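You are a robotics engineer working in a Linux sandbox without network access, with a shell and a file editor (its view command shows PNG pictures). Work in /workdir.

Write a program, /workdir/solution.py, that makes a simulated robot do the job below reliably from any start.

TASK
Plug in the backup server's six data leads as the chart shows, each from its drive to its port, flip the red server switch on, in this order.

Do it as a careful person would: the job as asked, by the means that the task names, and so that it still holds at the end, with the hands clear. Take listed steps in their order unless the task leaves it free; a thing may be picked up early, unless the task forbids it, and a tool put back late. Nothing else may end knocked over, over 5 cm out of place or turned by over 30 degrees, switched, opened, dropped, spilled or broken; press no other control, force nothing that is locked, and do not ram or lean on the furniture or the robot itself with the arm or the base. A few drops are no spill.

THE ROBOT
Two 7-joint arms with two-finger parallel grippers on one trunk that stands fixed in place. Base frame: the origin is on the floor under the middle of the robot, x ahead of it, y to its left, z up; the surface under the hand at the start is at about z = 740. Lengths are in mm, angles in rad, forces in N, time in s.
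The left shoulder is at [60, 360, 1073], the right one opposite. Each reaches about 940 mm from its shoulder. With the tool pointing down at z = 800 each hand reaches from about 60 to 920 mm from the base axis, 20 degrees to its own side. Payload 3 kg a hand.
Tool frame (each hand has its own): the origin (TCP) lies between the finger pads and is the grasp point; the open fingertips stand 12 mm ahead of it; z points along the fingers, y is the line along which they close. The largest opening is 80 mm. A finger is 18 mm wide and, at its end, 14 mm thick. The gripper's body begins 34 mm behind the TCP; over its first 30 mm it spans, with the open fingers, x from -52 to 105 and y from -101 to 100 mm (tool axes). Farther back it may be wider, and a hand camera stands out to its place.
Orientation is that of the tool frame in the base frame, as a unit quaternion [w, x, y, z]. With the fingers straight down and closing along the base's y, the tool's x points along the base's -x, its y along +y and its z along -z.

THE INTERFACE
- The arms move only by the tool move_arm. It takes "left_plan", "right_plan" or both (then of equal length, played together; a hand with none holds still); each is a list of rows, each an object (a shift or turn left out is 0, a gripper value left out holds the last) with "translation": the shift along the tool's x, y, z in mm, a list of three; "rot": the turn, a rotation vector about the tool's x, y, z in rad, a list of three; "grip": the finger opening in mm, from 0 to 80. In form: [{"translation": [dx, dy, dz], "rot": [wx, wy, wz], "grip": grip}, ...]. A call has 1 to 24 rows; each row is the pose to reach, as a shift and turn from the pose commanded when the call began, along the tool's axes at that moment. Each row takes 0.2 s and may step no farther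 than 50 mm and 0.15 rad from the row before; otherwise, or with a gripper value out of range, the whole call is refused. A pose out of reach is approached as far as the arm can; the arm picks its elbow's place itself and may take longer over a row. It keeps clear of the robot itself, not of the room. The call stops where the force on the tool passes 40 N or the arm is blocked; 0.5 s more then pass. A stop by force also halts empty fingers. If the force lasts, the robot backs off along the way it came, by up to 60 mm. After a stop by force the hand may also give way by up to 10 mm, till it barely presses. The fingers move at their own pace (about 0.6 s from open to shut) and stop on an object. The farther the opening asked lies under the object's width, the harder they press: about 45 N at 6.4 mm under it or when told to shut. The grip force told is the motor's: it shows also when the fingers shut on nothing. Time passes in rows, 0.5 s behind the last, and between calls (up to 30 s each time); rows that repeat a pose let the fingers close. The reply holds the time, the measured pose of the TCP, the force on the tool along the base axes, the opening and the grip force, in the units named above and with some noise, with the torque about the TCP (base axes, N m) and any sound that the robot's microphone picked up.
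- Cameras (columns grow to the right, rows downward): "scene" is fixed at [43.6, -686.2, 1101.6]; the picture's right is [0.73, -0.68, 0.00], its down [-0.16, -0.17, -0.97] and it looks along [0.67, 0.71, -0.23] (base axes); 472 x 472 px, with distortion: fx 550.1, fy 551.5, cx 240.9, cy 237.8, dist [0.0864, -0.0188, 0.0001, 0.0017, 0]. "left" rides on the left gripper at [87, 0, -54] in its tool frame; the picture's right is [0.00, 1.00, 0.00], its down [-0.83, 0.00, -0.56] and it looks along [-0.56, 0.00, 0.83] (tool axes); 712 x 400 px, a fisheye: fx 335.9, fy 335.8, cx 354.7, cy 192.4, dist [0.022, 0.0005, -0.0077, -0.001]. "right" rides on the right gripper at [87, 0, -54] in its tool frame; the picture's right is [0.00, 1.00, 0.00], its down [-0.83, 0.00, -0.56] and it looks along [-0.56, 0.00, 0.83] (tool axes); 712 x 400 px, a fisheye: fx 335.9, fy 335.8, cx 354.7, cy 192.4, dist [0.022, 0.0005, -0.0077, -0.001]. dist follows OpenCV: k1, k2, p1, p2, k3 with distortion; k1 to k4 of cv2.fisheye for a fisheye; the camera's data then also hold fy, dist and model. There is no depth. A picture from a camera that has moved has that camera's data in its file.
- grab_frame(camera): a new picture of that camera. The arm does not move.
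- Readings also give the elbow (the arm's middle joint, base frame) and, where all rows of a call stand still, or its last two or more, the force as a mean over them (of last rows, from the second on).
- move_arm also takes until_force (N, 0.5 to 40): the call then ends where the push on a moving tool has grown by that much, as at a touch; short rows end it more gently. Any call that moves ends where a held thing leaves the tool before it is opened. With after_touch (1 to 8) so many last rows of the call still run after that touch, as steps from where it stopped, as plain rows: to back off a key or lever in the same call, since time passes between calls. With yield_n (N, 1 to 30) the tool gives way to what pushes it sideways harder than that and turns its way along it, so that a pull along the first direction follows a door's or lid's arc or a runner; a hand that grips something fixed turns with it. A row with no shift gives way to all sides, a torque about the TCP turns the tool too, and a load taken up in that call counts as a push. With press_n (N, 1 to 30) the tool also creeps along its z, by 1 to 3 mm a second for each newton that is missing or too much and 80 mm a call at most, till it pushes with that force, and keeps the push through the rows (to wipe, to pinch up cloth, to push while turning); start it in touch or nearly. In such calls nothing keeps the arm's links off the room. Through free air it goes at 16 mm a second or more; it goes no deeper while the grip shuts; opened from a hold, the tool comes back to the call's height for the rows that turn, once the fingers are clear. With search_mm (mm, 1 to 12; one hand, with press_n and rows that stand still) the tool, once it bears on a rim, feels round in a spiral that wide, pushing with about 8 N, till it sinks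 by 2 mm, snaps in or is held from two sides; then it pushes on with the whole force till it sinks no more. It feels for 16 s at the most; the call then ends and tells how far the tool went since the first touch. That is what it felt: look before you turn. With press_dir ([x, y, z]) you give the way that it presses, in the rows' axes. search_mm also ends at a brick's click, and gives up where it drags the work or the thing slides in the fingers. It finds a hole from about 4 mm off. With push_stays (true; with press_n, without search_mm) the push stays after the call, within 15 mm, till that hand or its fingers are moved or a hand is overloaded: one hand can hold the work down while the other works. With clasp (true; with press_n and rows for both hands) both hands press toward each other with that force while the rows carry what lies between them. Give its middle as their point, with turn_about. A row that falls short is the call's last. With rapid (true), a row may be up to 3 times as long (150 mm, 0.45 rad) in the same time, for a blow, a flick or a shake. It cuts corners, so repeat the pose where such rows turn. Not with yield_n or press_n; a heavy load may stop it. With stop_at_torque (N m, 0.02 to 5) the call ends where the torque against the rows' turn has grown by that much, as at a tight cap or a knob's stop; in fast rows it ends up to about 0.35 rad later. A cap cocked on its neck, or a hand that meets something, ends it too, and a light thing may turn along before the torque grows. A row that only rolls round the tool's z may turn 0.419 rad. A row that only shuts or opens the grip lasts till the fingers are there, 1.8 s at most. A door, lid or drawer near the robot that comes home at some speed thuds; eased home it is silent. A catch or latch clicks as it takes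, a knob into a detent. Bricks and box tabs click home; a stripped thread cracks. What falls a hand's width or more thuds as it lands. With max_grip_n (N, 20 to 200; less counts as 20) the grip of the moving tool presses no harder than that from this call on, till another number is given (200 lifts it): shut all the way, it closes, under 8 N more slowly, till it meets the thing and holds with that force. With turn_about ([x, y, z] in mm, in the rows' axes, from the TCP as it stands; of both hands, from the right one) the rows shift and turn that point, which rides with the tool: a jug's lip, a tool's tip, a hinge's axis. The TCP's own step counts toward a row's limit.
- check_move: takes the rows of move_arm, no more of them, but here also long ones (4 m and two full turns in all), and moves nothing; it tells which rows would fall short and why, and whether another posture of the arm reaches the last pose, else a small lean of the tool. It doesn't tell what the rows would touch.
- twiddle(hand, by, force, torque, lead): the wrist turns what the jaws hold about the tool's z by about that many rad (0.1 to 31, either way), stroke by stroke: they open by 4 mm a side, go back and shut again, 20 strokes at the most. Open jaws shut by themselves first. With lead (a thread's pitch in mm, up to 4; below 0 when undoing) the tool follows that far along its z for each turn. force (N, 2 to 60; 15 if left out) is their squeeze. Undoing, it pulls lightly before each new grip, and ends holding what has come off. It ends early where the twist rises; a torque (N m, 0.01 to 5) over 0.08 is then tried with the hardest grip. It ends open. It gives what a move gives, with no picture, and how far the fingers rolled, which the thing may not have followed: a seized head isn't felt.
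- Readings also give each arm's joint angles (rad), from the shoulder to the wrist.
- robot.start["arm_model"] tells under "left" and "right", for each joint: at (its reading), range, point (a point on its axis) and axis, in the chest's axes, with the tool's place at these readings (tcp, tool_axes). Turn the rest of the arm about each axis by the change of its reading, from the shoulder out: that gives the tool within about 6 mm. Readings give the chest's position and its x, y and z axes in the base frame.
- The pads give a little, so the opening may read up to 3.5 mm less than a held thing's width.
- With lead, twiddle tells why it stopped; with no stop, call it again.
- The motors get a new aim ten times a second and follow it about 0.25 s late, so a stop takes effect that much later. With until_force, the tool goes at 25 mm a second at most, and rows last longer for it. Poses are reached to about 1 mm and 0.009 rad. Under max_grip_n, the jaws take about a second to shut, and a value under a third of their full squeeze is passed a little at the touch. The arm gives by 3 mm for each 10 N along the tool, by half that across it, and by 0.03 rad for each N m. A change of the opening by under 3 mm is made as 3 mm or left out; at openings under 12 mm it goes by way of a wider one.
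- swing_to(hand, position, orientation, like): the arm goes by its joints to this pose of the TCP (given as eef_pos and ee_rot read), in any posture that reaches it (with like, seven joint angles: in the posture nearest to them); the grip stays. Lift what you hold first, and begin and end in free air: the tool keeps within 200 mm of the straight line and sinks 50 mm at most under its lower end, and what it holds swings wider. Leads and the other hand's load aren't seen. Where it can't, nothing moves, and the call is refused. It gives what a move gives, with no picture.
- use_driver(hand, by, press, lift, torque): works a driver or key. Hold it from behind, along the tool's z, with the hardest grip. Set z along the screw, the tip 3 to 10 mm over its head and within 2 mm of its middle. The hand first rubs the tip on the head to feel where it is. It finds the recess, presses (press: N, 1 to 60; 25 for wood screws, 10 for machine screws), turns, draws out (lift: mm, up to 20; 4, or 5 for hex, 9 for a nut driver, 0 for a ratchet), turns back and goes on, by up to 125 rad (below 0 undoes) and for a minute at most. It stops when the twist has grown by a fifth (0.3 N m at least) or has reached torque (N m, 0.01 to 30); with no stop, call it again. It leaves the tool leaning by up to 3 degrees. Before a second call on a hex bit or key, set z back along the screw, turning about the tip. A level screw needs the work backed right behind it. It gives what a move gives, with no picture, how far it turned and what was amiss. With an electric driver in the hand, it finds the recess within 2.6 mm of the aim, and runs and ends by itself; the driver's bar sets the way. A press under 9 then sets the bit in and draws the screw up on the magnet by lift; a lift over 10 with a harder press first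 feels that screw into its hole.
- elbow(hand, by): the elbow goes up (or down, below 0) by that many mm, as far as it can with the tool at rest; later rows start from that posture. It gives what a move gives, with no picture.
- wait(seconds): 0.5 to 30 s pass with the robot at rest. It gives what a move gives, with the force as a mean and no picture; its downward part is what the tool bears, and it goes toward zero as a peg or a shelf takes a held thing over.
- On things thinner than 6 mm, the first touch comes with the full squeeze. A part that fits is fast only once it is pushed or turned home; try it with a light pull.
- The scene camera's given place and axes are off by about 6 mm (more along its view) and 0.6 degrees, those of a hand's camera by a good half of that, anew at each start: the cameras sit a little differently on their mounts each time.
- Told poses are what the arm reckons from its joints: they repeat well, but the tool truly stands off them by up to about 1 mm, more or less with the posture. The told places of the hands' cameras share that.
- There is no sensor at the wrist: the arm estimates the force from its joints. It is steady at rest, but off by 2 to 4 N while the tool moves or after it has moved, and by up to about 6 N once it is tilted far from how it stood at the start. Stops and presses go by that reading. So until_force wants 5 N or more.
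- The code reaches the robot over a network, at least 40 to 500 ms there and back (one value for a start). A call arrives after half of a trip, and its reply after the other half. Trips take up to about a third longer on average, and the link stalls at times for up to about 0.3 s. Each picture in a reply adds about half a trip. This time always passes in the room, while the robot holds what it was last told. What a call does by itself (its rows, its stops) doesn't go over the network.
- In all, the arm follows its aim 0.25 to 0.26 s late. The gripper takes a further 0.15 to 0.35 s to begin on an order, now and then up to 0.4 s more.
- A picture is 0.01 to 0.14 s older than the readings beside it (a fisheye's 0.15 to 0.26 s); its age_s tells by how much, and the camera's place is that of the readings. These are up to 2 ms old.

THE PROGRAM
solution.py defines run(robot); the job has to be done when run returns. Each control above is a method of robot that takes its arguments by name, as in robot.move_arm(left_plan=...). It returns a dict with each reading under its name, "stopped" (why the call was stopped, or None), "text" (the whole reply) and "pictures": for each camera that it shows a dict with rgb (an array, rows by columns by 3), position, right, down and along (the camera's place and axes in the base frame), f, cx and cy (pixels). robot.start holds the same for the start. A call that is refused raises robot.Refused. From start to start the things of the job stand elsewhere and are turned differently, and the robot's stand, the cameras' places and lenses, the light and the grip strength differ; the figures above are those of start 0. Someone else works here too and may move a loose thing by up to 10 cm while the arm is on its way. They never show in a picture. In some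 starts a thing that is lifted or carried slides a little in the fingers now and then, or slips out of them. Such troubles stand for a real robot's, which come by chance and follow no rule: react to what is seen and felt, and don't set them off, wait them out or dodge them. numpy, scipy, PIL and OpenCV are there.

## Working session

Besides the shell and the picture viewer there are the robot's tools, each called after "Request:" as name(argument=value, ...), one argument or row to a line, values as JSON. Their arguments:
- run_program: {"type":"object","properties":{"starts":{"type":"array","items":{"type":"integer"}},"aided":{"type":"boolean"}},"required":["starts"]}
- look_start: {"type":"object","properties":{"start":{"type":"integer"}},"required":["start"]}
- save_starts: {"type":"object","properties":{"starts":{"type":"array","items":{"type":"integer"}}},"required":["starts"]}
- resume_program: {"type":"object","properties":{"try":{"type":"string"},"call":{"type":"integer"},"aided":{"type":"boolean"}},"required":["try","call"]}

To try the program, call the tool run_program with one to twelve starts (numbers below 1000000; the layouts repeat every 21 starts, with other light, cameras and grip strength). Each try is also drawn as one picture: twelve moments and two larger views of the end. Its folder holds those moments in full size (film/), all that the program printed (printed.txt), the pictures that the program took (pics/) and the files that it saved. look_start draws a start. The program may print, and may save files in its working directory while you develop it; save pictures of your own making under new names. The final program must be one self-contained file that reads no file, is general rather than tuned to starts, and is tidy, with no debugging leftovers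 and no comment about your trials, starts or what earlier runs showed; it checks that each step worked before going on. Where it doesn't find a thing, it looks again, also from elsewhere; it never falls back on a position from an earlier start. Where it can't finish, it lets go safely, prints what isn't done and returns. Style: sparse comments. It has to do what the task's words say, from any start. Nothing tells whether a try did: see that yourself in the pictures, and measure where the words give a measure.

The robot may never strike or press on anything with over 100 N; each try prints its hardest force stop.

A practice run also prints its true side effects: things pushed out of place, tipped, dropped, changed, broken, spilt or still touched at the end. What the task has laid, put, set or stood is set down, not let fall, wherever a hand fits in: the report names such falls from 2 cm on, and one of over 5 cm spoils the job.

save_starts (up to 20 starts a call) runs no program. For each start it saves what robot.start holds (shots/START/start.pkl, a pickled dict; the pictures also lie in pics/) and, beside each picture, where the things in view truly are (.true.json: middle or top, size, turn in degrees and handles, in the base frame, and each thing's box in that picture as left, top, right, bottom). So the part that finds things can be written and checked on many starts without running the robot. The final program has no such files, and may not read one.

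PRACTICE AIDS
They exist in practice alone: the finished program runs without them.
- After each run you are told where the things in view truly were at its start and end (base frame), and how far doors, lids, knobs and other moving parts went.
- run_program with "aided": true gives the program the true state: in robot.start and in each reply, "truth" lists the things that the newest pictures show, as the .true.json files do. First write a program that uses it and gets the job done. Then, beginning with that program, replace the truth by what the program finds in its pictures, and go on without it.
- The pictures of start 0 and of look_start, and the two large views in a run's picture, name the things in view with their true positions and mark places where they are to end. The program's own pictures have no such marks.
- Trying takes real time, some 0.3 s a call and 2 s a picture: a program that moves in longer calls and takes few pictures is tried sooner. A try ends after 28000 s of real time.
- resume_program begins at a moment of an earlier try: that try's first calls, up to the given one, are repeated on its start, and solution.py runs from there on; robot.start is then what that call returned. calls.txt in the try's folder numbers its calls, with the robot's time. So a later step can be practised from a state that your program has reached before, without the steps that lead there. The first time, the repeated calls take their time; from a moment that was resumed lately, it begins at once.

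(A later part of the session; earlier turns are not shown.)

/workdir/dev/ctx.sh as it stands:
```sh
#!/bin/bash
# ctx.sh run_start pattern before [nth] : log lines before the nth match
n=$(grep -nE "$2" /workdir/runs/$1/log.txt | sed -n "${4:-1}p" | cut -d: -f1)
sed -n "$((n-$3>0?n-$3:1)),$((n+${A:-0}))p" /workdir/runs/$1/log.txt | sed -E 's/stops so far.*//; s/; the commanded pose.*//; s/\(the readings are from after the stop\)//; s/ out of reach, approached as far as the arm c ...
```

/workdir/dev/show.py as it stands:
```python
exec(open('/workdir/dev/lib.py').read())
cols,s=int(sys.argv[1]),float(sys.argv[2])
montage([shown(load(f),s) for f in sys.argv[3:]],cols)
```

```bash
cd /workdir && grep -n "LEAD yellow" runs/034_start9/log.txt; awk '/LEAD yellow/{c++} c==1' runs/034_start9/log.txt | head -90 | cut -c1-250
```

```text
400:   # LEAD yellow
1159:   # LEAD yellow
   # LEAD yellow
   # REACH False left [ 813.  -48. 1018.] left hand would fall short: row 1 (row 1: the arm is stretched; short by 27.0 mm and 0.105 rad; no clear posture reaches the last pose from here; it does with the tool turned by [-0.087, -0.332, 0.401] rad ab
 589.8 ypick swin l p[ 470  350 1070] hd-0 ln8 w25.9 F[ 0 -2  0] el[  35  361 1399] q[ 0.  -0.3 -0.   2.4  0.   1.2  0. ] stops so far: 1, the hardest at 40 N
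 590.7 ypick swin r p[ 470 -428 1070] hd0 ln8 w30.1 F[-1  0 -1] el[  41 -355 1399] q[-0.2 -0.3  0.   2.4 -0.   1.2 -0.2] stops so far: 1, the hardest at 40 N
   # TABLE 101 [(0.9, [483.0, -259.0], 'd[-0.1  2.1  0.2] yaw5 tilt90/90'), (0.89, [508.0, -300.0], 'd[-0.5  1.5  0. ] yaw9 tilt90/90'), (0.62, [441.0, 548.0], 'd[-41.5 808.7   0. ] yaw-47 tilt90/90')]
   # TABLE 102 [(0.94, [484.0, -261.0], 'd[ 0.2 -0.3  0.1] yaw-3 tilt90/90'), (0.93, [508.0, -302.0], 'd[-0.3 -0.3  0.1] yaw-3 tilt90/90')]
 594.2 ypick swin r p[ 484 -261 1040] hd28 ln0 w30.1 F[-2  0  0] el[  45 -363 1399] q[ 0.2 -0.3  0.   2.5 -0.   1.  -0.3] stops so far: 1, the hardest at 40 N
 595.4 ypick move r p[ 484 -261 1040] hd28 ln0 w25.2 F[-1  0  0] el[  45 -363 1399] q[ 0.2 -0.3  0.   2.5  0.   1.  -0.3] stops so far: 1, the hardest at 40 N
 597.5 ypick move r p[ 484 -261  835] hd28 ln0 w25.2 F[-2  1  0] el[ 190 -331 1371] q[ 0.2  0.2  0.   2.6 -0.   0.4 -0.3] stops so far: 1, the hardest at 40 N
   # TABLE 103 [(0.97, [507.0, -302.0], 'd[-1.7 -0.7  0.4] yaw1 tilt89/90'), (0.82, [482.0, -262.0], 'd[-1.3 -1.   0.7] yaw-0 tilt90/90')]
 600.0 ypick move r p[ 506 -302  835] hd32 ln0 w25.2 F[-2  1  0] el[ 201 -341 1367] q[ 0.1  0.2 -0.   2.6  0.   0.4 -0.4] stops so far: 1, the hardest at 40 N
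   # TABLE 104 [(0.91, [482.0, -262.0], 'd[-1.4 -1.3  0.6] yaw-2 tilt89/90'), (0.83, [507.0, -303.0], 'd[-1.8 -0.9  0.6] yaw0 tilt90/90')]
 602.1 ypick move r p[ 507 -302  777] hd31 ln0 w25.2 F[-3  0 -1] el[ 250 -335 1338] q[ 0.1  0.4 -0.   2.5  0.   0.2 -0.4] stops so far: 1, the hardest at 40 N
 603.8 ypick move r p[ 507 -303  755] hd31 ln0 w25.2 F[-2 -1  1] el[ 268 -333 1324] q[ 0.1  0.4 -0.   2.5  0.   0.2 -0.4] stops so far: 1, the hardest at 40 N
 605.4 ypick move r p[ 507 -303  755] hd31 ln0 w16.1 F[-2 -1  1] el[ 268 -333 1324] q[ 0.1  0.4 -0.   2.5  0.   0.2 -0.4] stops so far: 1, the hardest at 40 N
 616.4 ydraw_out move r p[ 320 -454  766] hd31 ln20 w16.1 F[-3  0 -1] el[ 205 -369 1365] q[ 0.2  0.2 -0.5  2.9 -0.5  0.3 -0.3] stops so far: 1, the hardest at 40 N
 621.0 yhoist move r p[ 401 -400 1285] hd90 ln0 w16.1 F[-2  0  0] el[ -50 -475 1358] q[ 0.6 -0.7 -0.4  2.1 -0.3  1.7 -1.4] stops so far: 1, the hardest at 40 N
 625.0 yhoist move r p[ 400  -67 1285] hd90 ln0 w16.1 F[-2  0  1] el[  46 -375 1399] q[ 0.7 -0.3 -0.   1.9 -0.   1.6 -0.8] stops so far: 1, the hardest at 40 N
 628.9 ycatch swin l p[ 430  200 1010] hd-120 ln35 w25.9 F[1 0 1] el[  68  357 1399] q[ 0.2 -0.2  0.   2.5  0.6  1.2 -2.3] stops so far: 1, the hardest at 40 N
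 630.1 ycatch move l p[ 430  200 1010] hd-120 ln35 w49.9 F[1 0 1] el[  68  357 1399] q[ 0.2 -0.2  0.   2.5  0.6  1.2 -2.3] stops so far: 1, the hardest at 40 N
 631.9 yhanging swin l p[ 479   53 1004] hd-146 ln43 w49.9 F[2 0 1] el[ 200  307 1363] q[ 0.3  0.2  0.1  2.   0.6  1.4 -2.4] stops so far: 1, the hardest at 40 N
 632.7 yhanging move l p[ 479   54 1004] hd-146 ln43 w49.9 F[1 0 1] el[ 200  308 1363] q[ 0.3  0.2  0.1  2.   0.6  1.4 -2.4] stops so far: 1, the hardest at 40 N
 634.3 yhanging swin l p[ 451   80 1005] hd-123 ln43 w49.9 F[2 0 2] el[ 131  330 1390] q[ 0.3 -0.   0.1  2.3  0.8  1.2 -2.2] stops so far: 1, the hardest at 40 N
 635.2 yhanging move l p[ 451   80 1005] hd-123 ln43 w49.9 F[2 0 2] el[ 132  330 1390] q[ 0.3 -0.   0.1  2.3  0.8  1.2 -2.2] stops so far: 1, the hardest at 40 N
 636.7 yhanging swin l p[ 416   94 1005] hd-100 ln43 w49.9 F[1 0 1] el[  66  366 1399] q[ 0.5 -0.2 -0.1  2.6  1.   0.8 -2. ] stops so far: 1, the hardest at 40 N
 637.5 yhanging move l p[ 416   94 1005] hd-100 ln43 w49.9 F[1 0 1] el[  66  366 1399] q[ 0.5 -0.2 -0.1  2.6  1.   0.8 -2. ] stops so far: 1, the hardest at 40 N
   # shares [0.77, 0.91, 0.96] d[-0.5  1.2 -0.7] yaw-3 tilt34/33
   # HANG 107 [ 31. -12.  13.] d[-0.5  1.2 -0.7] yaw-3 tilt34/33 bend [-14.  22.  17.]
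   # TWIST 110
 641.7 ycatch move r p[ 457  -43 1283] hd169 ln0 w16.1 F[-2 -1  1] el[  94 -341 1397] q[ 0.8 -0.1 -0.2  1.7 -0.   1.6 -2.3] stops so far: 1, the hardest at 40 N
 644.9 ycatch move r p[ 463  -10 1272] hd-160 ln0 w16.1 F[-2  1  0] el[ 109 -321 1394] q[ 0.9 -0.1 -0.1  1.6 -0.   1.6 -2.8] stops so far: 1, the hardest at 40 N
 646.8 yhanging swin l p[ 479   53 1004] hd-146 ln43 w49.9 F[ 1 -1  3] el[ 201  311 1363] q[ 0.2  0.2  0.2  2.   0.6  1.4 -2.4] stops so far: 1, the hardest at 40 N
 647.6 yhanging move l p[ 479   53 1004] hd-146 ln43 w49.9 F[ 1 -1  3] el[ 201  311 1363] q[ 0.2  0.2  0.2  2.   0.6  1.4 -2.4] stops so far: 1, the hardest at 40 N
 649.2 yhanging swin l p[ 451   80 1005] hd-123 ln43 w49.9 F[ 0 -1  2] el[ 132  330 1390] q[ 0.2 -0.   0.2  2.3  0.8  1.2 -2.2] stops so far: 1, the hardest at 40 N
 650.0 yhanging move l p[ 451   80 1004] hd-123 ln43 w49.9 F[ 0 -1  2] el[ 133  330 1390] q[ 0.2 -0.   0.2  2.3  0.8  1.2 -2.2] stops so far: 1, the hardest at 40 N
 651.6 yhanging swin l p[ 416   93 1005] hd-100 ln43 w49.9 F[ 1 -2  2] el[  66  366 1399] q[ 0.5 -0.2 -0.1  2.6  1.   0.8 -2. ] stops so far: 1, the hardest at 40 N
 652.5 yhanging move l p[ 416   93 1005] hd-100 ln43 w49.9 F[ 1 -2  2] el[  66  365 1399] q[ 0.5 -0.2 -0.1  2.6  1.   0.8 -2. ] stops so far: 1, the hardest at 40 N
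   # shares [0.94, 0.9, 0.97] d[-0.5  0.7 -0.9] yaw1 tilt33/33
   # HANG 110 [ 2.  1. -1.] d[-0.5  0.7 -0.9] yaw1 tilt33/33 bend [-17. -22.  18.]
   # TWIST 0
 655.3 ycatch swin l p[434  34 909] hd-134 ln80 w49.9 F[-1  0  4] el[ 279  294 1306] q[ 0.3  0.5  0.1  2.1  1.1  1.6 -2.7] stops so far: 1, the hardest at 40 N
 656.1 ycatch move l p[434  34 909] hd-134 ln80 w49.9 F[0 0 3] el[ 279  294 1306] q[ 0.3  0.5  0.1  2.1  1.1  1.6 -2.7] stops so far: 1, the hardest at 40 N
 658.4 ycatch move l p[407   7 933] hd-133 ln80 w49.9 F[1 1 3] el[ 255  291 1326] q[ 0.3  0.4  0.1  2.2  1.1  1.6 -2.6] stops so far: 1, the hardest at 40 N
   # AROUND 112 moved [-2.   0.2  0.4] d[-1.7 -0.8 -0.1] yaw1 tilt33/33
 660.7 ycatch move l p[407   7 933] hd-133 ln80 w11.2 F[1 1 3] el[ 255  291 1326] q[ 0.3  0.4  0.1  2.2  1.1  1.6 -2.6] stops so far: 1, the hardest at 40 N
   # HELD 113 left off [-1.6 -0.1  0.9] lean 46 w 11.2 True d[-1.  -0.  -0.3] yaw-0 tilt33/33
 664.4 ylet_hang move l p[400  50 960] hd-100 ln48 w11.2 F[ 1 -1  2] el[  97  331 1396] q[ 0.4 -0.1  0.1  2.6  1.3  0.8 -2.2] stops so far: 1, the hardest at 40 N
 664.4 ylet_hang move r p[ 400  -67 1235] hd90 ln0 w16.1 F[-1  0  0] el[  35 -377 1398] q[ 0.7 -0.3  0.   2.   0.   1.5 -0.9] stops so far: 1, the hardest at 40 N
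 666.5 ylet_hang move l p[ 400  111 1090] hd-90 ln25 w11.2 F[ 2 -1  0] el[ -30  363 1387] q[ 0.2 -0.5  0.2  2.6  0.6  1.  -1.4] stops so far: 1, the hardest at 40 N
 666.5 ylet_hang move r p[ 400 -110 1090] hd90 ln25 w16.1 F[-2  0  2] el[   9 -435 1387] q[ 0.8 -0.5 -0.2  2.6  0.3  0.8 -1.2] stops so far: 1, the hardest at 40 N
 668.6 ylet_hang move l p[ 400   67 1250] hd-90 ln0 w11.2 F[ 2  0 -1] el[   6  333 1394] q[ 0.2 -0.4  0.4  2.   0.2  1.5 -1. ] stops so far: 1, the hardest at 40 N
 668.6 ylet_hang move r p[400   0 955] hd105 ln70 w16.1 F[-2 -1  1] el[ 146 -283 1378] q[ 1.2  0.1 -0.7  2.5  1.6  1.2 -2.6] stops so far: 1, the hardest at 40 N
 670.2 ylet_hang move r p[400   0 955] hd105 ln70 w50.1 F[-3  1  2] el[ 147 -283 1378] q[ 1.2  0.1 -0.7  2.5  1.6  1.2 -2.6] stops so far: 1, the hardest at 40 N
 671.8 ylet_hang move r p[ 430 -130  960] hd110 ln48 w50.1 F[-2  0  3] el[ 125 -365 1393] q[ 1.1 -0.1 -0.8  2.5  1.   1.  -2.3] stops so far: 1, the hardest at 40 N
 674.3 ycatch swin r p[ 430 -200 1010] hd120 ln35 w50.1 F[-3  0  1] el[  68 -356 1399] q[ 0.1 -0.2  0.   2.5  0.6  1.2 -2.3] stops so far: 1, the hardest at 40 N
 675.1 ycatch move r p[ 430 -200 1009] hd120 ln35 w50.1 F[-3 -1  1] el[  68 -356 1399] q[ 0.1 -0.2  0.   2.5  0.6  1.2 -2.3] stops so far: 1, the hardest at 40 N
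 676.8 yhanging swin r p[ 478  -53 1005] hd146 ln43 w50.1 F[-2 -2  1] el[ 199 -308 1364] q[ 0.3  0.2  0.2  2.   0.6  1.4 -2.4] stops so far: 1, the hardest at 40 N
 677.6 yhanging move r p[ 479  -54 1005] hd146 ln43 w50.1 F[-2 -2  1] el[ 199 -308 1364] q[ 0.3  0.2  0.2  2.   0.6  1.4 -2.4] stops so far: 1, the hardest at 40 N
 679.1 yhanging swin r p[ 452  -80 1006] hd123 ln43 w50.1 F[-2 -1  2] el[ 132 -330 1390] q[ 0.3 -0.   0.1  2.3  0.8  1.2 -2.2] stops so far: 1, the hardest at 40 N
 680.0 yhanging move r p[ 452  -80 1006] hd123 ln42 w50.1 F[-2 -1  2] el[ 132 -330 1390] q[ 0.3 -0.   0.1  2.3  0.8  1.2 -2.2] stops so far: 1, the hardest at 40 N
 681.5 yhanging swin r p[ 416  -94 1006] hd100 ln43 w50.1 F[-2  0  2] el[  64 -367 1399] q[ 0.6 -0.3 -0.1  2.6  1.   0.8 -2. ] stops so far: 1, the hardest at 40 N
 682.3 yhanging move r p[ 416  -94 1006] hd100 ln43 w50.1 F[-2  0  2] el[  65 -366 1399] q[ 0.5 -0.3 -0.1  2.6  1.   0.8 -2. ] stops so far: 1, the hardest at 40 N
   # shares [0.94, 0.97, 0.89] d[-0.9 -0.9 -0.4] yaw-2 tilt35/35
   # HANG 116 [-1. 10. 18.] d[-0.9 -0.9 -0.4] yaw-2 tilt35/35 bend [  5. -18.  13.]
   # TWIST 0
 685.0 ycatch swin r p[398 -27 983] hd92 ln13 w50.1 F[-2  0  0] el[  65 -322 1397] q[ 0.3 -0.2  0.4  2.6  0.3  0.6 -1.1] stops so far: 1, the hardest at 40 N
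 685.8 ycatch move r p[398 -27 983] hd92 ln13 w50.1 F[-1 -1  1] el[  65 -322 1397] q[ 0.3 -0.2  0.4  2.6  0.3  0.6 -1.1] stops so far: 1, the hardest at 40 N
 688.1 ycatch move r p[398  10 957] hd92 ln14 w50.1 F[-2  1  1] el[ 104 -304 1392] q[ 0.4 -0.   0.5  2.5  0.3  0.5 -1. ] stops so far: 1, the hardest at 40 N
   # AROUND 118 moved [ 4.3  1.9 -4.8] d[ -0.2 -56.8  11.9] yaw6 tilt35/35
 689.8 ycatch move r p[396  10 963] hd92 ln13 w50.1 F[-2  0  0] el[  97 -306 1393] q[ 0.4 -0.1  0.5  2.5  0.3  0.5 -1. ] stops so far: 1, the hardest at 40 N
   # AROUND 119 moved [ 4.7  0.7 -0.2] d[ -0.  -63.6  10.6] yaw12 tilt35/34
 692.2 ycatch move r p[396  10 963] hd92 ln13 w0.0 F[-2  0  0] el[  97 -306 1393] q[ 0.4 -0.1  0.5  2.5  0.3  0.5 -1. ] stops so far: 1, the hardest at 40 N
 693.8 ycatch move r p[396   9 963] hd92 ln13 w50.1 F[-2  0  0] el[  97 -306 1393] q[ 0.4 -0.1  0.5  2.5  0.3  0.5 -1. ] stops so far: 1, the hardest at 40 N
 695.0 ycatch move r p[395 -40 997] hd92 ln14 w50.1 F[-1  0  1] el[  46 -331 1398] q[ 0.4 -0.2  0.4  2.6  0.4  0.6 -1.2] stops so far: 1, the hardest at 40 N
   # SETBACK catch the hanging yellow plug was missed
 698.8 yrise move r p[ 392  -49 1070] hd92 ln13 w50.1 F[-2  0  0] el[   3 -351 1394] q[ 0.4 -0.4  0.4  2.5  0.4  0.8 -1.1] stops so far: 1, the hardest at 40 N
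 701.0 yrise swin r p[ 470 -429 1070] hd-0 ln8 w50.1 F[-1  0  0] el[  41 -352 1399] q[-0.2 -0.3  0.   2.4 -0.   1.2 -0.2] stops so far: 1, the hardest at 40 N
 704.6 ycatch swin r p[ 430 -200 1010] hd120 ln35 w50.1 F[-1  0  1] el[  68 -358 1399] q[ 0.2 -0.2  0.   2.5  0.6  1.2 -2.3] stops so far: 1, the hardest at 40 N
 705.4 ycatch move r p[ 430 -200 1010] hd120 ln35 w50.1 F[-1 -1  1] el[  68 -358 1399] q[ 0.2 -0.2  0.   2.5  0.6  1.2 -2.3] stops so far: 1, the hardest at 40 N
 707.2 yhanging swin r p[ 479  -53 1005] hd146 ln43 w50.1 F[-3 -1  1] el[ 201 -311 1364] q[ 0.2  0.2  0.2  2.   0.6  1.4 -2.4] stops so far: 1, the hardest at 40 N
 708.1 yhanging move r p[ 479  -54 1005] hd146 ln43 w50.1 F[-3 -1  1] el[ 200 -311 1364] q[ 0.2  0.2  0.2  2.   0.6  1.4 -2.4] stops so far: 1, the hardest at 40 N
 709.6 yhanging swin r p[ 451  -81 1006] hd123 ln43 w50.1 F[-2  0  3] el[ 131 -330 1390] q[ 0.2 -0.   0.2  2.3  0.8  1.2 -2.2] stops so far: 1, the hardest at 40 N
 710.5 yhanging move r p[ 451  -80 1006] hd123 ln43 w50.1 F[-3  1  3] el[ 132 -330 1390] q[ 0.2 -0.   0.2  2.3  0.8  1.2 -2.2] stops so far: 1, the hardest at 40 N
 712.1 yhanging swin r p[ 416  -94 1006] hd100 ln43 w50.1 F[-2 -1  3] el[  65 -367 1399] q[ 0.6 -0.3 -0.1  2.6  1.   0.8 -2. ] stops so far: 1, the hardest at 40 N
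 712.9 yhanging move r p[ 416  -94 1006] hd100 ln43 w50.1 F[-2  0  2] el[  65 -367 1399] q[ 0.5 -0.3 -0.1  2.6  1.   0.8 -2. ] stops so far: 1, the hardest at 40 N
   # shares [0.97, 0.92, 0.88] d[-0.5 -0.3 -0.4] yaw-2 tilt35/35
   # HANG 122 [ 1. 16. 15.] d[-0.5 -0.3 -0.4] yaw-2 tilt35/35 bend [  5. -18.  13.]
   # TWIST 0
 715.7 ycatch swin r p[399 -20 979] hd91 ln13 w50.1 F[-1  0  1] el[  70 -319 1397] q[ 0.3 -0.2  0.4  2.6  0.3  0.5 -1.1] stops so far: 1, the hardest at 40 N
 716.5 ycatch move r p[399 -21 979] hd91 ln13 w50.1 F[-1  0  1] el[  70 -319 1397] q[ 0.3 -0.2  0.4  2.6  0.3  0.5 -1.1] stops so far: 1, the hardest at 40 N
```

```bash
cd /workdir && awk '/LEAD red/{c++} c==1' runs/034_start13/log.txt | head -50 | cut -c1-330; echo; grep -B3 -A25 "draw_out" runs/033_start13/log.txt | cut -c1-260 | head -50
```

```text
   # LEAD red
 493.5 rpick swin l p[ 470  350 1070] hd-0 ln8 w30.3 F[-1  0  1] el[  35  362 1399] q[ 0.  -0.3 -0.   2.4  0.   1.2  0. ] 
 494.2 rpick swin r p[ 470 -419 1070] hd0 ln8 w26.1 F[0 0 2] el[  40 -358 1399] q[-0.1 -0.3 -0.   2.4 -0.   1.2 -0.1] 
   # TABLE 89 [(0.99, [497.0, 121.0], 'd[ 0.3 -0.1 -0. ] yaw1 tilt90/90'), (0.99, [519.0, 163.0], 'd[ 0. -0.  0.] yaw1 tilt90/90')]
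   # TABLE 90 [(0.92, [496.0, 121.0], 'd[-0.5  0.4  0.2] yaw-0 tilt90/90'), (0.9, [519.0, 164.0], 'd[-0.5  1.   0.1] yaw-3 tilt90/90')]
 497.4 rpick swin l p[ 497  120 1040] hd-28 ln0 w30.3 F[0 0 1] el[ 101  335 1396] q[ 0.4 -0.1  0.1  2.3  0.   1.   0. ] 
 498.6 rpick move l p[ 497  121 1040] hd-28 ln0 w25.2 F[0 0 1] el[ 100  335 1396] q[ 0.4 -0.1  0.1  2.3  0.   1.   0. ] 
 500.5 rpick move l p[497 121 835] hd-28 ln0 w25.2 F[0 0 1] el[ 212  284 1352] q[ 0.4  0.3  0.1  2.4 -0.   0.5  0.1] 
   # TABLE 91 [(0.97, [518.0, 163.0], 'd[-1.1  0.   0.6] yaw-1 tilt89/90'), (0.9, [496.0, 121.0], 'd[-0.6  0.1  0.6] yaw0 tilt90/90')]
 502.4 rpick move l p[496 121 777] hd-29 ln0 w25.2 F[0 0 1] el[ 249  267 1323] q[ 0.4  0.4  0.   2.4 -0.1  0.3  0.1] 
 504.1 rpick move l p[496 121 755] hd-29 ln0 w25.2 F[0 0 1] el[ 262  259 1309] q[ 0.4  0.5  0.   2.4 -0.1  0.3  0.1] 
 505.6 rpick move l p[496 121 755] hd-29 ln0 w15.9 F[0 0 1] el[ 262  259 1309] q[ 0.4  0.5  0.   2.4 -0.1  0.3  0.1] 
 509.2 rdraw_out move l p[460 154 770] hd-29 ln5 w15.9 F[ 0 -1  0] el[ 241  277 1332] q[ 0.4  0.4  0.1  2.5 -0.1  0.3  0. ] stopped in row 7 (left hand): the force on the tool changed by as much as was asked; the commanded pose now lies on the row's line, as far along as the tool got
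 512.4 rdraw_out swin r p[ 632   79 1022] hd-2 ln0 w26.1 F[0 0 1] el[ 248 -203 1289] q[ 0.7  0.6 -0.1  1.3  0.1  1.2  0.7] 
 514.1 rdraw_out move r p[ 631   79 1022] hd-2 ln0 w12.0 F[0 0 1] el[ 248 -203 1289] q[ 0.7  0.6 -0.1  1.3  0.1  1.2  0.7] 
 517.2 rdraw_out move r p[632  79 801] hd-2 ln0 w12.0 F[0 0 1] el[ 342 -245 1192] q[ 0.2  1.   0.5  1.4 -0.6  0.9  1. ] 
 519.1 rdraw_out move r p[632  79 782] hd-2 ln0 w12.0 F[-1  1  1] el[ 347 -246 1178] q[ 0.2  1.   0.5  1.4 -0.6  0.9  1. ] 
 520.5 rdraw_out move r p[632  80 782] hd-2 ln0 w3.9 F[0 4 1] el[ 347 -245 1178] q[ 0.2  1.   0.5  1.4 -0.6  0.9  1. ] 
 524.0 rdraw_out move r p[632  79 793] hd-2 ln5 w3.9 F[ -3   2 -21] el[ 349 -245 1173] q[ 0.2  1.   0.6  1.3 -0.5  1.   0.9] 
 526.4 rdraw_out move l p[437 178 769] hd-29 ln7 w15.9 F[ 1 -1 -1] el[ 232  285 1340] q[ 0.4  0.4  0.   2.6 -0.1  0.4  0. ] stopped in row 3 (left hand): the force on the tool changed by as much as was asked; the commanded pose now lies on the row's line, as far along as the tool got
 527.9 rdraw_out move r p[630  79 782] hd-2 ln1 w3.9 F[ -8   0 -11] el[ 346 -244 1179] q[ 0.2  1.   0.5  1.4 -0.6  0.9  1. ] 
 530.3 rdraw_out move r p[630  79 782] hd-2 ln0 w12.0 F[-1  1  1] el[ 346 -244 1179] q[ 0.2  1.   0.5  1.4 -0.6  0.9  1. ] 
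 542.8 rrise move r p[ 632   79 1081] hd-2 ln0 w12.0 F[0 1 0] el[ 289 -257 1281] q[ 0.2  0.7  0.7  1.2 -0.4  1.4  0.9] 
 545.4 rrise swin r p[ 469 -420 1070] hd0 ln8 w12.0 F[-1 -1  1] el[  39 -354 1399] q[-0.2 -0.3  0.   2.4 -0.   1.2 -0.1] 
 547.0 rdraw_out move l p[437 178 768] hd-29 ln7 w26.1 F[ 0 -1  0] el[ 233  284 1340] q[ 0.4  0.4  0.   2.6 -0.1  0.4  0. ] 
   # SETBACK draw_out the red lead is stuck under the server
 559.8 rrise move l p[ 444  174 1070] hd-29 ln7 w26.1 F[1 0 0] el[  47  358 1399] q[ 0.4 -0.3  0.1  2.4  0.   1.2 -0.1] 
 561.2 rrise swin l p[ 470  351 1070] hd-0 ln8 w26.1 F[ 0 -1  0] el[  35  361 1399] q[ 0.  -0.3 -0.   2.4  0.   1.2  0. ] 
 562.4 rrise move r p[ 470 -419 1070] hd0 ln8 w12.0 F[-1  0  1] el[  39 -354 1399] q[-0.2 -0.3  0.   2.4 -0.   1.2 -0.1] 
 563.1 rrise swin r p[ 470 -420 1070] hd0 ln8 w12.0 F[-1  0  1] el[  39 -354 1399] q[-0.2 -0.3  0.   2.4 -0.   1.2 -0.1] 
 563.9 rpick swin l p[ 470  350 1070] hd-0 ln8 w26.1 F[ 0 -1  0] el[  35  361 1399] q[ 0.  -0.3 -0.   2.4  0.   1.2  0. ] 
 564.6 rpick swin r p[ 470 -420 1070] hd0 ln8 w12.0 F[-1  0  1] el[  39 -354 1399] q[-0.2 -0.3  0.   2.4 -0.   1.2 -0.1] 
   # TABLE 92 [(0.98, [460.0, 164.0], 'd[ 0.1 -0.7  0. ] yaw0 tilt90/90'), (0.98, [551.0, 168.0], 'd[-0.1 -0.4  0. ] yaw1 tilt90/90')]
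   # TABLE 93 [(0.94, [459.0, 164.0], 'd[-0.2 -0.9  0.3] yaw-0 tilt90/90'), (0.91, [551.0, 169.0], 'd[-0.2  0.2  0.2] yaw-1 tilt90/90')]
 567.9 rpick swin l p[ 459  164 1040] hd-39 ln0 w26.1 F[1 0 0] el[  54  361 1400] q[ 0.4 -0.3  0.   2.5  0.   1.  -0.2] 
 568.6 rpick move l p[ 460  164 1040] hd-39 ln0 w26.1 F[0 0 0] el[  55  361 1400] q[ 0.4 -0.3  0.   2.5  0.   1.  -0.2] 
 570.6 rpick move l p[460 164 835] hd-39 ln0 w26.1 F[-1 -1  1] el[ 185  301 1369] q[ 0.4  0.2  0.   2.6 -0.   0.4 -0.2] 
   # TABLE 94 [(0.94, [458.0, 164.0], 'd[-1.  -0.5  0.7] yaw-1 tilt90/90')]
 572.4 rpick move l p[458 164 778] hd-40 ln0 w26.1 F[-1 -1  1] el[ 231  280 1340] q[ 0.4  0.4  0.   2.6 -0.   0.2 -0.2] 
 574.0 rpick move l p[459 165 755] hd-40 ln0 w26.1 F[0 0 1] el[ 247  272 1326] q[ 0.4  0.4  0.   2.5 -0.   0.2 -0.2] 
 575.6 rpick move l p[459 165 755] hd-40 ln0 w15.9 F[0 0 1] el[ 247  272 1326] q[ 0.4  0.4  0.   2.5 -0.   0.2 -0.2] 
 579.9 rhoist move l p[ 401  201 1289] hd-90 ln0 w16.2 F[ 0  0 -4] el[ -13  411 1387] q[ 0.5 -0.5 -0.1  2.  -0.   1.6 -1.1] 
 581.9 rhoist move l p[ 400   67 1286] hd-90 ln0 w16.2 F[ 0  0 -1] el[  39  366 1399] q[ 0.6 -0.3  0.1  1.9  0.   1.6 -0.9] 
 585.5 rcatch swin r p[ 430 -200 1010] hd120 ln35 w12.0 F[ 1 -1  0] el[  68 -359 1399] q[ 0.2 -0.2 -0.   2.5  0.6  1.2 -2.3] 
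 586.6 rcatch move r p[ 430 -200 1010] hd120 ln35 w49.8 F[ 1 -1  0] el[  68 -359 1399] q[ 0.2 -0.2 -0.   2.5  0.6  1.2 -2.3] 
 588.2 rhanging swin r p[ 480  -54 1005] hd146 ln43 w49.8 F[ 1 -3 -2] el[ 202 -310 1363] q[ 0.2  0.2  0.2  2.   0.6  1.4 -2.4] 
 589.0 rhanging move r p[ 480  -53 1005] hd146 ln43 w49.8 F[ 0 -3 -2] el[ 201 -311 1363] q[ 0.2  0.2  0.2  2.   0.6  1.4 -2.4] 
 590.3 rhanging swin r p[ 453  -81 1005] hd123 ln43 w49.8 F[ 0 -2 -1] el[ 134 -330 1390] q[ 0.2 -0.   0.2  2.3  0.8  1.2 -2.2] 
 591.1 rhanging move r p[ 453  -81 1005] hd123 ln43 w49.8 F[ 0 -2 -1] el[ 134 -330 1390] q[ 0.2 -0.   0.2  2.3  0.8  1.2 -2.2] 
 592.5 rhanging swin r p[ 417  -95 1005] hd100 ln43 w49.8 F[-1  0 -2] el[  65 -366 1399] q[ 0.5 -0.2 -0.1  2.6  1.   0.8 -2. ] 

  44.5 rpick move l p[519 162 777] hd-29 ln0 w25.5 F[-2 -1  2] el[ 256  280 1322] q[ 0.4  0.4  0.   2.4 -0.   0.3 -0.1] 
  46.1 rpick move l p[519 163 755] hd-29 ln0 w25.5 F[-1 -1  0] el[ 270  275 1308] q[ 0.4  0.5  0.   2.4 -0.   0.3 -0.1] 
  47.7 rpick move l p[519 163 755] hd-29 ln0 w15.9 F[-1 -1  0] el[ 270  275 1308] q[ 0.4  0.5  0.   2.4 -0.   0.3 -0.1] 
  53.5 rdraw_out move l p[430 222 768] hd-29 ln9 w15.9 F[ 1 -1  1] el[ 229  297 1345] q[ 0.4  0.3  0.   2.6 -0.1  0.4 -0.1] stopped in row 10 (left hand): the force on the tool changed by as much as was asked; the commanded pose now lies on the row's line, as 
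  56.7 rdraw_out swin r p[ 632   80 1021] hd-2 ln0 w80.1 F[-1  0  0] el[ 248 -202 1289] q[ 0.7  0.6 -0.1  1.3  0.1  1.2  0.7] 
  58.8 rdraw_out move r p[ 632   80 1021] hd-2 ln0 w11.7 F[-1  0  0] el[ 248 -202 1289] q[ 0.7  0.6 -0.1  1.3  0.1  1.2  0.7] 
  61.0 rdraw_out move r p[632  79 801] hd-2 ln0 w11.7 F[-2 -1  0] el[ 288 -170 1210] q[ 0.7  0.9 -0.1  1.4  0.1  0.8  0.6] 
  62.9 rdraw_out move r p[632  79 781] hd-2 ln0 w11.7 F[-2 -1 -1] el[ 292 -167 1198] q[ 0.7  0.9 -0.1  1.4  0.1  0.8  0.6] 
  64.5 rdraw_out move r p[632  80 781] hd-2 ln0 w3.9 F[-1  2 -1] el[ 292 -167 1198] q[ 0.7  0.9 -0.1  1.4  0.1  0.8  0.6] 
  68.0 rdraw_out move r p[634  78 802] hd-2 ln4 w3.9 F[ -4   1 -20] el[ 296 -174 1200] q[ 0.7  0.9 -0.1  1.4  0.1  0.9  0.6] 
  73.9 rdraw_out move l p[320 297 766] hd-29 ln20 w15.9 F[ 1 -2  1] el[ 197  319 1367] q[ 0.3  0.2 -0.1  2.9 -0.2  0.4 -0.1] 
  77.8 rdraw_out move r p[631  80 783] hd-2 ln0 w3.9 F[-7 -2 -8] el[ 292 -168 1199] q[ 0.7  0.9 -0.1  1.4  0.1  0.8  0.6] 
  80.2 rdraw_out move r p[631  80 783] hd-2 ln0 w12.0 F[-1  0  0] el[ 292 -168 1199] q[ 0.7  0.9 -0.1  1.4  0.1  0.8  0.7] 
  92.7 rrise move r p[ 631   79 1070] hd-2 ln0 w12.0 F[-1 -1  1] el[ 247 -208 1294] q[ 0.7  0.6 -0.1  1.2  0.   1.3  0.7] 
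  95.4 rrise swin r p[ 470 -420 1070] hd0 ln8 w12.0 F[ 0 -1  1] el[  38 -358 1399] q[-0.1 -0.3 -0.   2.4 -0.   1.2 -0.1] 
  99.8 rhoist move l p[ 400  295 1285] hd-90 ln0 w16.2 F[ 0 -1  0] el[ -37  440 1374] q[ 0.5 -0.6 -0.2  2.1 -0.1  1.7 -1.2] 
 100.6 rhoist elbo l p[ 401  296 1285] hd-90 ln0 w16.2 F[ 0 -1  0] el[ -37  440 1374] q[ 0.5 -0.6 -0.2  2.1 -0.1  1.7 -1.2] left hand out of reach, approached as far as the arm can: row 1
 103.5 rhoist move l p[ 401   67 1285] hd-90 ln0 w16.2 F[ 0 -1 -1] el[  43  368 1399] q[ 0.7 -0.3  0.   1.9  0.   1.6 -0.9] 
 106.1 r move r p[ 596 -122  913] hd6 ln27 w12.0 F[-1  1  0] el[ 215 -313 1357] q[ 0.2  0.3  0.1  2.3 -0.9  0.2  1.1] 
   # FOLLOW 16 n 271 d [ 0.   0.2 -0.5] [ 0.  -0.  -0.5] yaw 0.09 
 111.6 rreach swin r p[ 395 -200 1010] hd100 ln43 w12.0 F[ 0 -1 -2] el[   3 -336 1394] q[-0.1 -0.4  0.2  2.7  1.   1.1 -2.2] 
   # 365 62 45
 114.1 rreach swin r p[344 -40 939] hd62 ln45 w12.0 F[-1  1 -1] el[ -73 -238 1345] q[-0.3 -0.6  1.3  2.8  2.2  0.6 -1.9] 
 114.8 rreach move r p[344 -40 939] hd62 ln45 w12.0 F[-1  1 -1] el[ -73 -238 1345] q[-0.3 -0.6  1.3  2.8  2.2  0.6 -1.9] 
 115.8 rreach move r p[365   0 938] hd62 ln45 w12.0 F[-2  0  0] el[ -41 -214 1347] q[-0.5 -0.5  1.5  2.6  2.2  0.6 -1.9] 
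 118.5 rreach swin r p[ 395 -200 1010] hd100 ln43 w12.0 F[ 0 -1 -2] el[   4 -336 1394] q[-0.1 -0.4  0.2  2.7  1.   1.1 -2.2] 
   # 365 62 65
 121.6 rreach swin r p[345 -38 923] hd62 ln65 w12.0 F[ 0 -2 -1] el[  30 -284 1389] q[-0.2 -0.3  1.   2.9  2.7  0.8 -2.7] 
 122.3 rreach move r p[345 -38 923] hd62 ln65 w12.0 F[ 0 -2 -1] el[  30 -284 1389] q[-0.2 -0.3  1.   2.9  2.7  0.8 -2.7] 
 123.3 rreach move r p[365   0 937] hd62 ln65 w12.0 F[-1 -1 -1] el[  63 -287 1391] q[-0.2 -0.2  1.1  2.7  2.7  0.7 -2.8] 
 126.3 rreach swin r p[ 394 -200 1010] hd100 ln43 w12.0 F[ 0  0 -2] el[   4 -336 1394] q[-0.1 -0.4  0.2  2.7  1.   1.1 -2.2] 
   # 365 62 85
 129.5 rreach swin r p[349 -32 909] hd62 ln85 w12.0 F[-1 -2 -2] el[ 137 -287 1382] q[ 1.   0.1 -0.3  2.9  2.8  1.4 -3.1] 
 130.2 rreach move r p[348 -32 910] hd62 ln85 w12.0 F[-1 -2 -2] el[ 137 -288 1382] q[ 1.   0.1 -0.3  2.9  2.8  1.3 -3.1] 
 131.2 rreach move r p[365   0 937] hd62 ln85 w12.0 F[-1 -2 -1] el[ 124 -298 1387] q[ 1.   0.  -0.2  2.8  2.8  1.2 -3. ] 
 134.4 rreach swin r p[ 395 -200 1010] hd100 ln43 w12.0 F[ 0 -1 -1] el[   4 -336 1394] q[-0.1 -0.4  0.2  2.7  1.   1.1 -2.2] 
   # 365 75 45
 136.4 rreach swin r p[353 -44 939] hd75 ln45 w12.0 F[ 0 -1  0] el[  52 -322 1397] q[ 0.4 -0.2  0.5  2.7  2.   0.4 -2.3] 
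```

```bash
cd /workdir && dev/ctx.sh 034_start4 "slipped out" 22 | cut -c1-300; echo ...; grep -A48 "slipped out" runs/034_start4/log.txt | cut -c1-300
```

```text
 546.6 yto_drive move r p[401 -50 960] hd100 ln48 w12.1 F[-2  0  0] 
 548.7 yto_drive move l p[ 400  110 1090] hd-90 ln25 w16.1 F[ 1 -1  2] 
 548.7 yto_drive move r p[ 401 -110 1090] hd90 ln25 w12.1 F[-1  1  0] 
 552.7 yto_drive move l p[ 733  -44 1016] hd-90 ln20 w16.1 F[0 0 1] 
 552.7 yto_drive move r p[ 627 -233 1039] hd90 ln0 w12.1 F[ 0 -1  0] 
   # FOLLOW 87 n 391 d [-0.5  0.9 -1. ] [-0.5  1.1 -1. ] yaw -0.08 
 557.4 yto_drive move l p[734 -44 907] hd-101 ln50 w16.1 F[-1  0  2] 
   # HELD 88 left off [-0.3  1.1  1.2] lean 50 w 16.1 True d[ 0.4  1.6 -0.4] yaw-0 tilt0/4
 559.9 yinsert move l p[734 -44 890] hd-101 ln50 w16.1 F[-1  0  2] 
 562.3 ypress move l p[734 -44 878] hd-101 ln50 w16.1 F[-9  3 25] heard: snap
   # PRESS left {} True depth 9.9
 563.6 yinsert move l p[734 -44 878] hd-101 ln50 w16.1 F[ 5 -3  6] 
 565.9 yleave move l p[734 -44 878] hd-101 ln50 w30.1 F[-1  0  2] 
 574.7 yrise move l p[ 735  -33 1068] hd-101 ln50 w30.1 F[0 0 2] 
 578.1 yrise swin l p[ 470  350 1070] hd-0 ln8 w30.1 F[1 0 0] 
 581.8 yto_port move r p[ 509  -88 1019] hd-11 ln10 w12.1 F[-1  0 -1] 
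   # FOLLOW 89 n 373 d [-0.1 -1.1 -0.4] [-0.1 -1.1 -0.4] yaw -0.01 
 586.0 yto_port move r p[510 -88 878] hd-12 ln47 w12.1 F[-2 -1 -2] 
 588.4 yto_port move r p[ 578 -102  829] hd-12 ln47 w12.1 F[-2  0 -2] 
   # HELD 90 right off [1.1 0.5 0.9] lean 47 w 12.1 True d[-1.1  1.2 -0.4] yaw1 tilt0/1
   # PORT [ 0.2 -0.1]
 590.3 yinsert move r p[ 577 -101  813] hd-12 ln47 w0.0 F[-3  0 -1] stopped in row 3 (right hand): the held thing left the tool
   # SETBACK insert the plug slipped out of the right hand
...
   # SETBACK insert the plug slipped out of the right hand
 591.8 yrise move l p[ 470  350 1070] hd-0 ln8 w30.1 F[0 0 1] el[  35  358 1399] q[-0.  -0.3  0.   2.4  0.   1.2  0. ] 
 592.9 yrise swin l p[ 470  350 1070] hd-0 ln8 w30.1 F[0 0 1] el[  35  358 1399] q[-0.  -0.3  0.   2.4  0.   1.2  0. ] 
 604.8 yrise move r p[ 533  -92 1070] hd-11 ln47 w0.0 F[-2  0 -3] el[  -3 -207 1355] q[-0.7 -0.6  1.2  2.5 -0.3  0.2  1.1] 
 607.8 yrise swin r p[ 472 -428 1067] hd0 ln8 w0.0 F[ 11  11 -10] el[  45 -356 1399] q[-0.2 -0.3  0.   2.4 -0.   1.2 -0.2] 
 610.9 yoverview move l p[527 -15 912] hd-20 ln27 w30.1 F[2 0 4] el[ 210  277 1351] q[ 0.4  0.3  0.2  2.3 -0.9  0.2  1.1] heard: pop
 613.7 yoverview move l p[575  46 960] hd-52 ln20 w30.1 F[ 2 -1  2] el[ 220  352 1358] q[-0.4  0.3  0.9  2.2 -0.2  0.4 -0.3] 
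 616.3 yoverview move l p[ 618  -17 1017] hd-24 ln7 w30.1 F[2 1 2] el[ 253  303 1330] q[ 0.   0.4  0.6  1.7 -0.4  0.9  0.4] 
 619.4 yoverview swin l p[ 470  350 1070] hd-0 ln8 w30.1 F[1 1 2] el[  35  358 1399] q[ 0.  -0.3  0.   2.4  0.   1.2  0. ] 
   # FOLLOW 93 n 84 d [0.4 0.4 1.6] [ 0.1 -1.3  1.6] yaw 0.72 MOVED [ -5.4 -89.1   0. ]
   # SHOWN yellow [137.9  60.  858. ] False
 621.3 ypick swin l p[ 470  349 1070] hd0 ln8 w30.1 F[1 0 1] el[  35  358 1399] q[ 0.  -0.3  0.   2.4  0.   1.2  0. ] 
 622.6 ypick swin r p[ 470 -460 1070] hd0 ln8 w0.0 F[0 0 0] el[  46 -359 1399] q[-0.2 -0.3 -0.   2.4 -0.   1.2 -0.2] 
   # TABLE 94 [(0.61, [482.0, 549.0], 'd[-195.6  784.4 -135. ] yaw-90 tilt90/13'), (0.56, [430.0, 550.0], 'd[-248.8  785.1 -135. ] yaw-65 tilt90/13'), (0.54, [506.0, 550.0], 'd[-171.7  785.2 -135. ] yaw-12 tilt90/13')]
   # TABLE 95 []
 626.9 ysearch swin l p[374 349 982] hd0 ln19 w30.1 F[0 0 0] el[  13  358 1396] q[ 0.  -0.4  0.   2.7  0.   1.2  0. ] 
 628.0 ysearch move l p[375 349 982] hd0 ln19 w30.1 F[0 0 0] el[  14  358 1396] q[ 0.  -0.4  0.   2.7  0.   1.2  0. ] 
   # TABLE 96 [(0.61, [420.0, 547.0], 'd[-257.2  783.  -135.9] yaw-30 tilt90/12'), (0.6, [405.0, 520.0], 'd[-273.2  755.2 -136. ] yaw-15 tilt90/12'), (0.53, [316.0, 442.0], 'd[-361.7  678.5 -136. ] yaw-76 tilt90/12')]
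 630.7 ysearch swin l p[ 470  350 1071] hd0 ln8 w30.1 F[0 0 1] el[  36  358 1399] q[ 0.  -0.3  0.   2.4  0.   1.2  0. ] 
 633.0 ysearch swin r p[ 377 -350  983] hd-0 ln19 w0.0 F[0 1 0] el[  15 -361 1396] q[ 0.  -0.4  0.   2.7  0.   1.2  0. ] 
 634.1 ysearch move r p[ 377 -350  983] hd-0 ln19 w0.0 F[0 1 0] el[  15 -361 1396] q[ 0.  -0.4  0.   2.7  0.   1.2  0. ] 
   # TABLE 97 []
 637.8 ysearch swin r p[ 470 -460 1070] hd0 ln8 w0.0 F[ 1  0 -1] el[  47 -356 1399] q[-0.2 -0.3  0.   2.4 -0.   1.2 -0.2] 
 640.1 ysearch swin l p[394  80 981] hd0 ln19 w30.1 F[-1  0  0] el[ 112  325 1394] q[ 0.7 -0.1 -0.1  2.4  0.2  1.1  0.5] 
 641.1 ysearch move l p[395  80 982] hd0 ln19 w30.1 F[0 0 0] el[ 112  326 1394] q[ 0.7 -0.1 -0.1  2.4  0.2  1.1  0.5] 
   # TABLE 98 [(0.56, [426.0, 533.0], 'd[-252.1  769.9 -136.8] yaw-23 tilt90/13'), (0.51, [505.0, 534.0], 'd[-173.3  770.5 -137.1] yaw-1 tilt90/13')]
 644.9 ysearch swin l p[ 470  350 1070] hd-0 ln8 w30.1 F[1 0 0] el[  35  361 1399] q[ 0.  -0.3 -0.   2.4  0.   1.2  0. ] 
 648.3 ysearch swin r p[396 -80 982] hd0 ln18 w0.0 F[ 0 -1 -1] el[ 111 -325 1394] q[ 0.7 -0.1 -0.1  2.4  0.2  1.1  0.5] 
 649.4 ysearch move r p[396 -80 982] hd0 ln18 w0.0 F[ 0 -1 -1] el[ 111 -325 1394] q[ 0.7 -0.1 -0.1  2.4  0.2  1.1  0.5] 
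   # TABLE 99 [(0.58, [502.0, 515.0], 'd[ 114.   594.4 -254.8] yaw13 tilt90/105')]
 654.2 ysearch swin r p[ 470 -460 1070] hd-0 ln8 w0.0 F[1 1 0] el[  47 -357 1399] q[-0.2 -0.3  0.   2.4 -0.   1.2 -0.2] 
 656.5 ysearch swin l p[655 400 981] hd0 ln19 w30.1 F[ 0 -1  1] el[ 265  368 1327] q[-0.   0.4 -0.   1.7 -0.   1.4 -0.1] 
 657.5 ysearch move l p[655 399 982] hd0 ln18 w30.1 F[ 0 -2  0] el[ 264  368 1328] q[-0.   0.4 -0.   1.7 -0.   1.4 -0.1] 
   # TABLE 100 [(0.57, [516.0, 549.0], 'd[-113.1  788.6  -85.9] yaw49 tilt90/17'), (0.5, [494.0, 552.0], 'd[-136.8  791.6  -86. ] yaw86 tilt90/17')]
 661.2 ysearch swin l p[ 470  349 1070] hd0 ln8 w30.1 F[0 0 1] el[  35  361 1399] q[ 0.  -0.3 -0.   2.4  0.   1.2  0. ] 
 664.2 ysearch swin r p[ 656 -401  983] hd-0 ln18 w0.0 F[1 0 0] el[ 265 -366 1327] q[-0.   0.4 -0.1  1.7  0.   1.4 -0.1] 
 666.1 ysearch move r p[ 656 -400  983] hd-0 ln18 w0.0 F[0 1 0] el[ 265 -366 1327] q[-0.   0.4 -0.1  1.7  0.   1.4 -0.1] 
   # TABLE 101 []
 669.7 ysearch swin r p[ 470 -460 1069] hd-0 ln8 w0.0 F[-1  0  0] el[  48 -358 1399] q[-0.2 -0.3 -0.   2.4 -0.   1.2 -0.2] 
 674.7 ypick swin l p[ 421  440 1040] hd-133 ln0 w30.1 F[ 2 -1  1] el[ -24  346 1388] q[-0.2 -0.5 -0.   2.7 -0.   1.  -2.5] 
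 676.1 ypick move l p[ 421  440 1040] hd-133 ln0 w25.1 F[ 1 -1  1] el[ -24  346 1388] q[-0.2 -0.5 -0.   2.7 -0.   1.  -2.5] 
 677.7 ypick move l p[421 478 965] hd-133 ln1 w25.1 F[1 0 2] el[  31  362 1398] q[-0.2 -0.3 -0.1  2.7 -0.1  0.8 -2.6] stops so far: 1, the hardest at 49 N | stopped in row 4 (left hand): the force on the tool passed its limit at 49 N (the readings are from after the stop); the commanded pose is now 
   # SETBACK pick a move ended early: stopped in row 4 (left hand): the force on the tool passed its limit at 49 N (the readings are from after the stop); the commanded pose is now the measured one
 683.0 yrise move l p[ 421  479 1070] hd-133 ln1 w25.1 F[1 0 1] el[ -23  351 1389] q[-0.2 -0.5 -0.1  2.6 -0.1  1.1 -2.6] stops so far: 1, the hardest at 49 N
 687.6 yrise swin l p[ 470  350 1070] hd-0 ln8 w25.1 F[0 0 0] el[  35  358 1399] q[-0.  -0.3  0.   2.4  0.   1.2  0. ] stops so far: 1, the hardest at 49 N
 689.1 yrise move r p[ 470 -460 1070] hd-0 ln8 w0.0 F[-1  0  0] el[  46 -358 1399] q[-0.2 -0.3 -0.   2.4 -0.   1.2 -0.2] stops so far: 1, the hardest at 49 N
 690.2 yrise swin r p[ 470 -460 1070] hd-0 ln8 w0.0 F[-1  0  0] el[  46 -358 1399] q[-0.2 -0.3 -0.   2.4 -0.   1.2 -0.2] stops so far: 1, the hardest at 49 N
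 691.3 ypick swin l p[ 470  350 1070] hd-0 ln8 w25.1 F[1 0 1] el[  36  358 1399] q[-0.  -0.3  0.   2.4  0.   1.2  0. ] stops so far: 1, the hardest at 49 N
 692.4 ypick swin r p[ 470 -460 1070] hd-0 ln8 w0.0 F[-1  0  0] el[  46 -358 1399] q[-0.2 -0.3 -0.   2.4 -0.   1.2 -0.2] stops so far: 1, the hardest at 49 N
```

View /workdir/runs/034_start4/film.png

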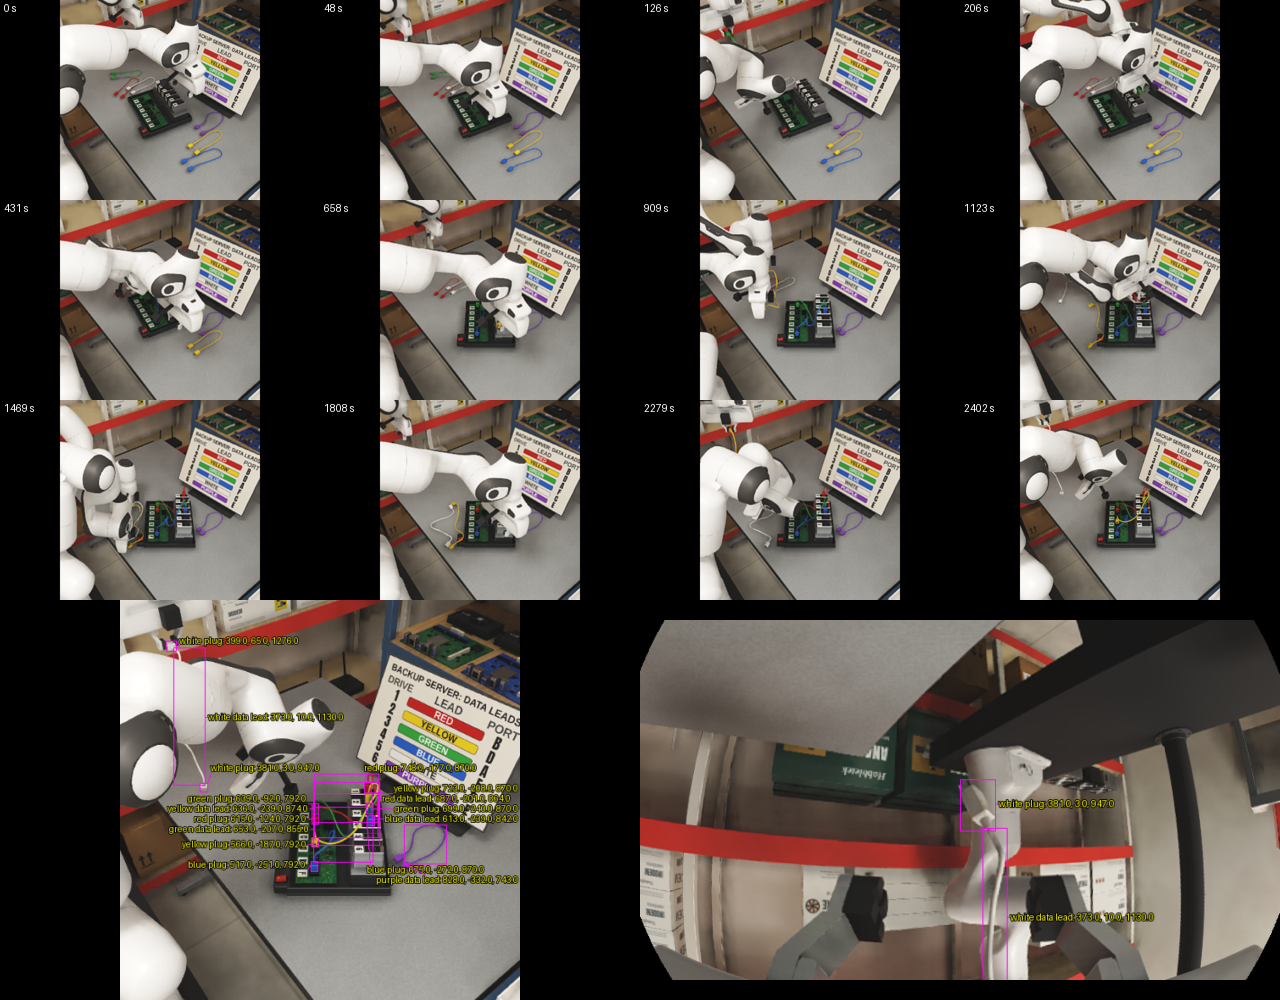

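```bash
cd /workdir && ls runs/034_start4/ | sed -n 88,104p && python3 dev/show.py 2 1 runs/034_start4/090*.pk runs/034_start4/094*.pk runs/034_start4/096*.pk runs/034_start4/100*.pk runs/034_start4/091*.pk runs/034_start4/093*.pk
```

```text
088l_yinspect.pk
089r_yto_port.pk
090r_yinspect.pk
091l_yoverview.pk
092l_yoverview.pk
093l_yoverview.pk
094l_ysearch.pk
095r_ysearch.pk
096l_ysearch.pk
097r_ysearch.pk
098l_ysearch.pk
099r_ysearch.pk
100l_ysearch.pk
101r_ysearch.pk
102l_ysearch.pk
103r_ysearch.pk
104l_ysearch.pk
```

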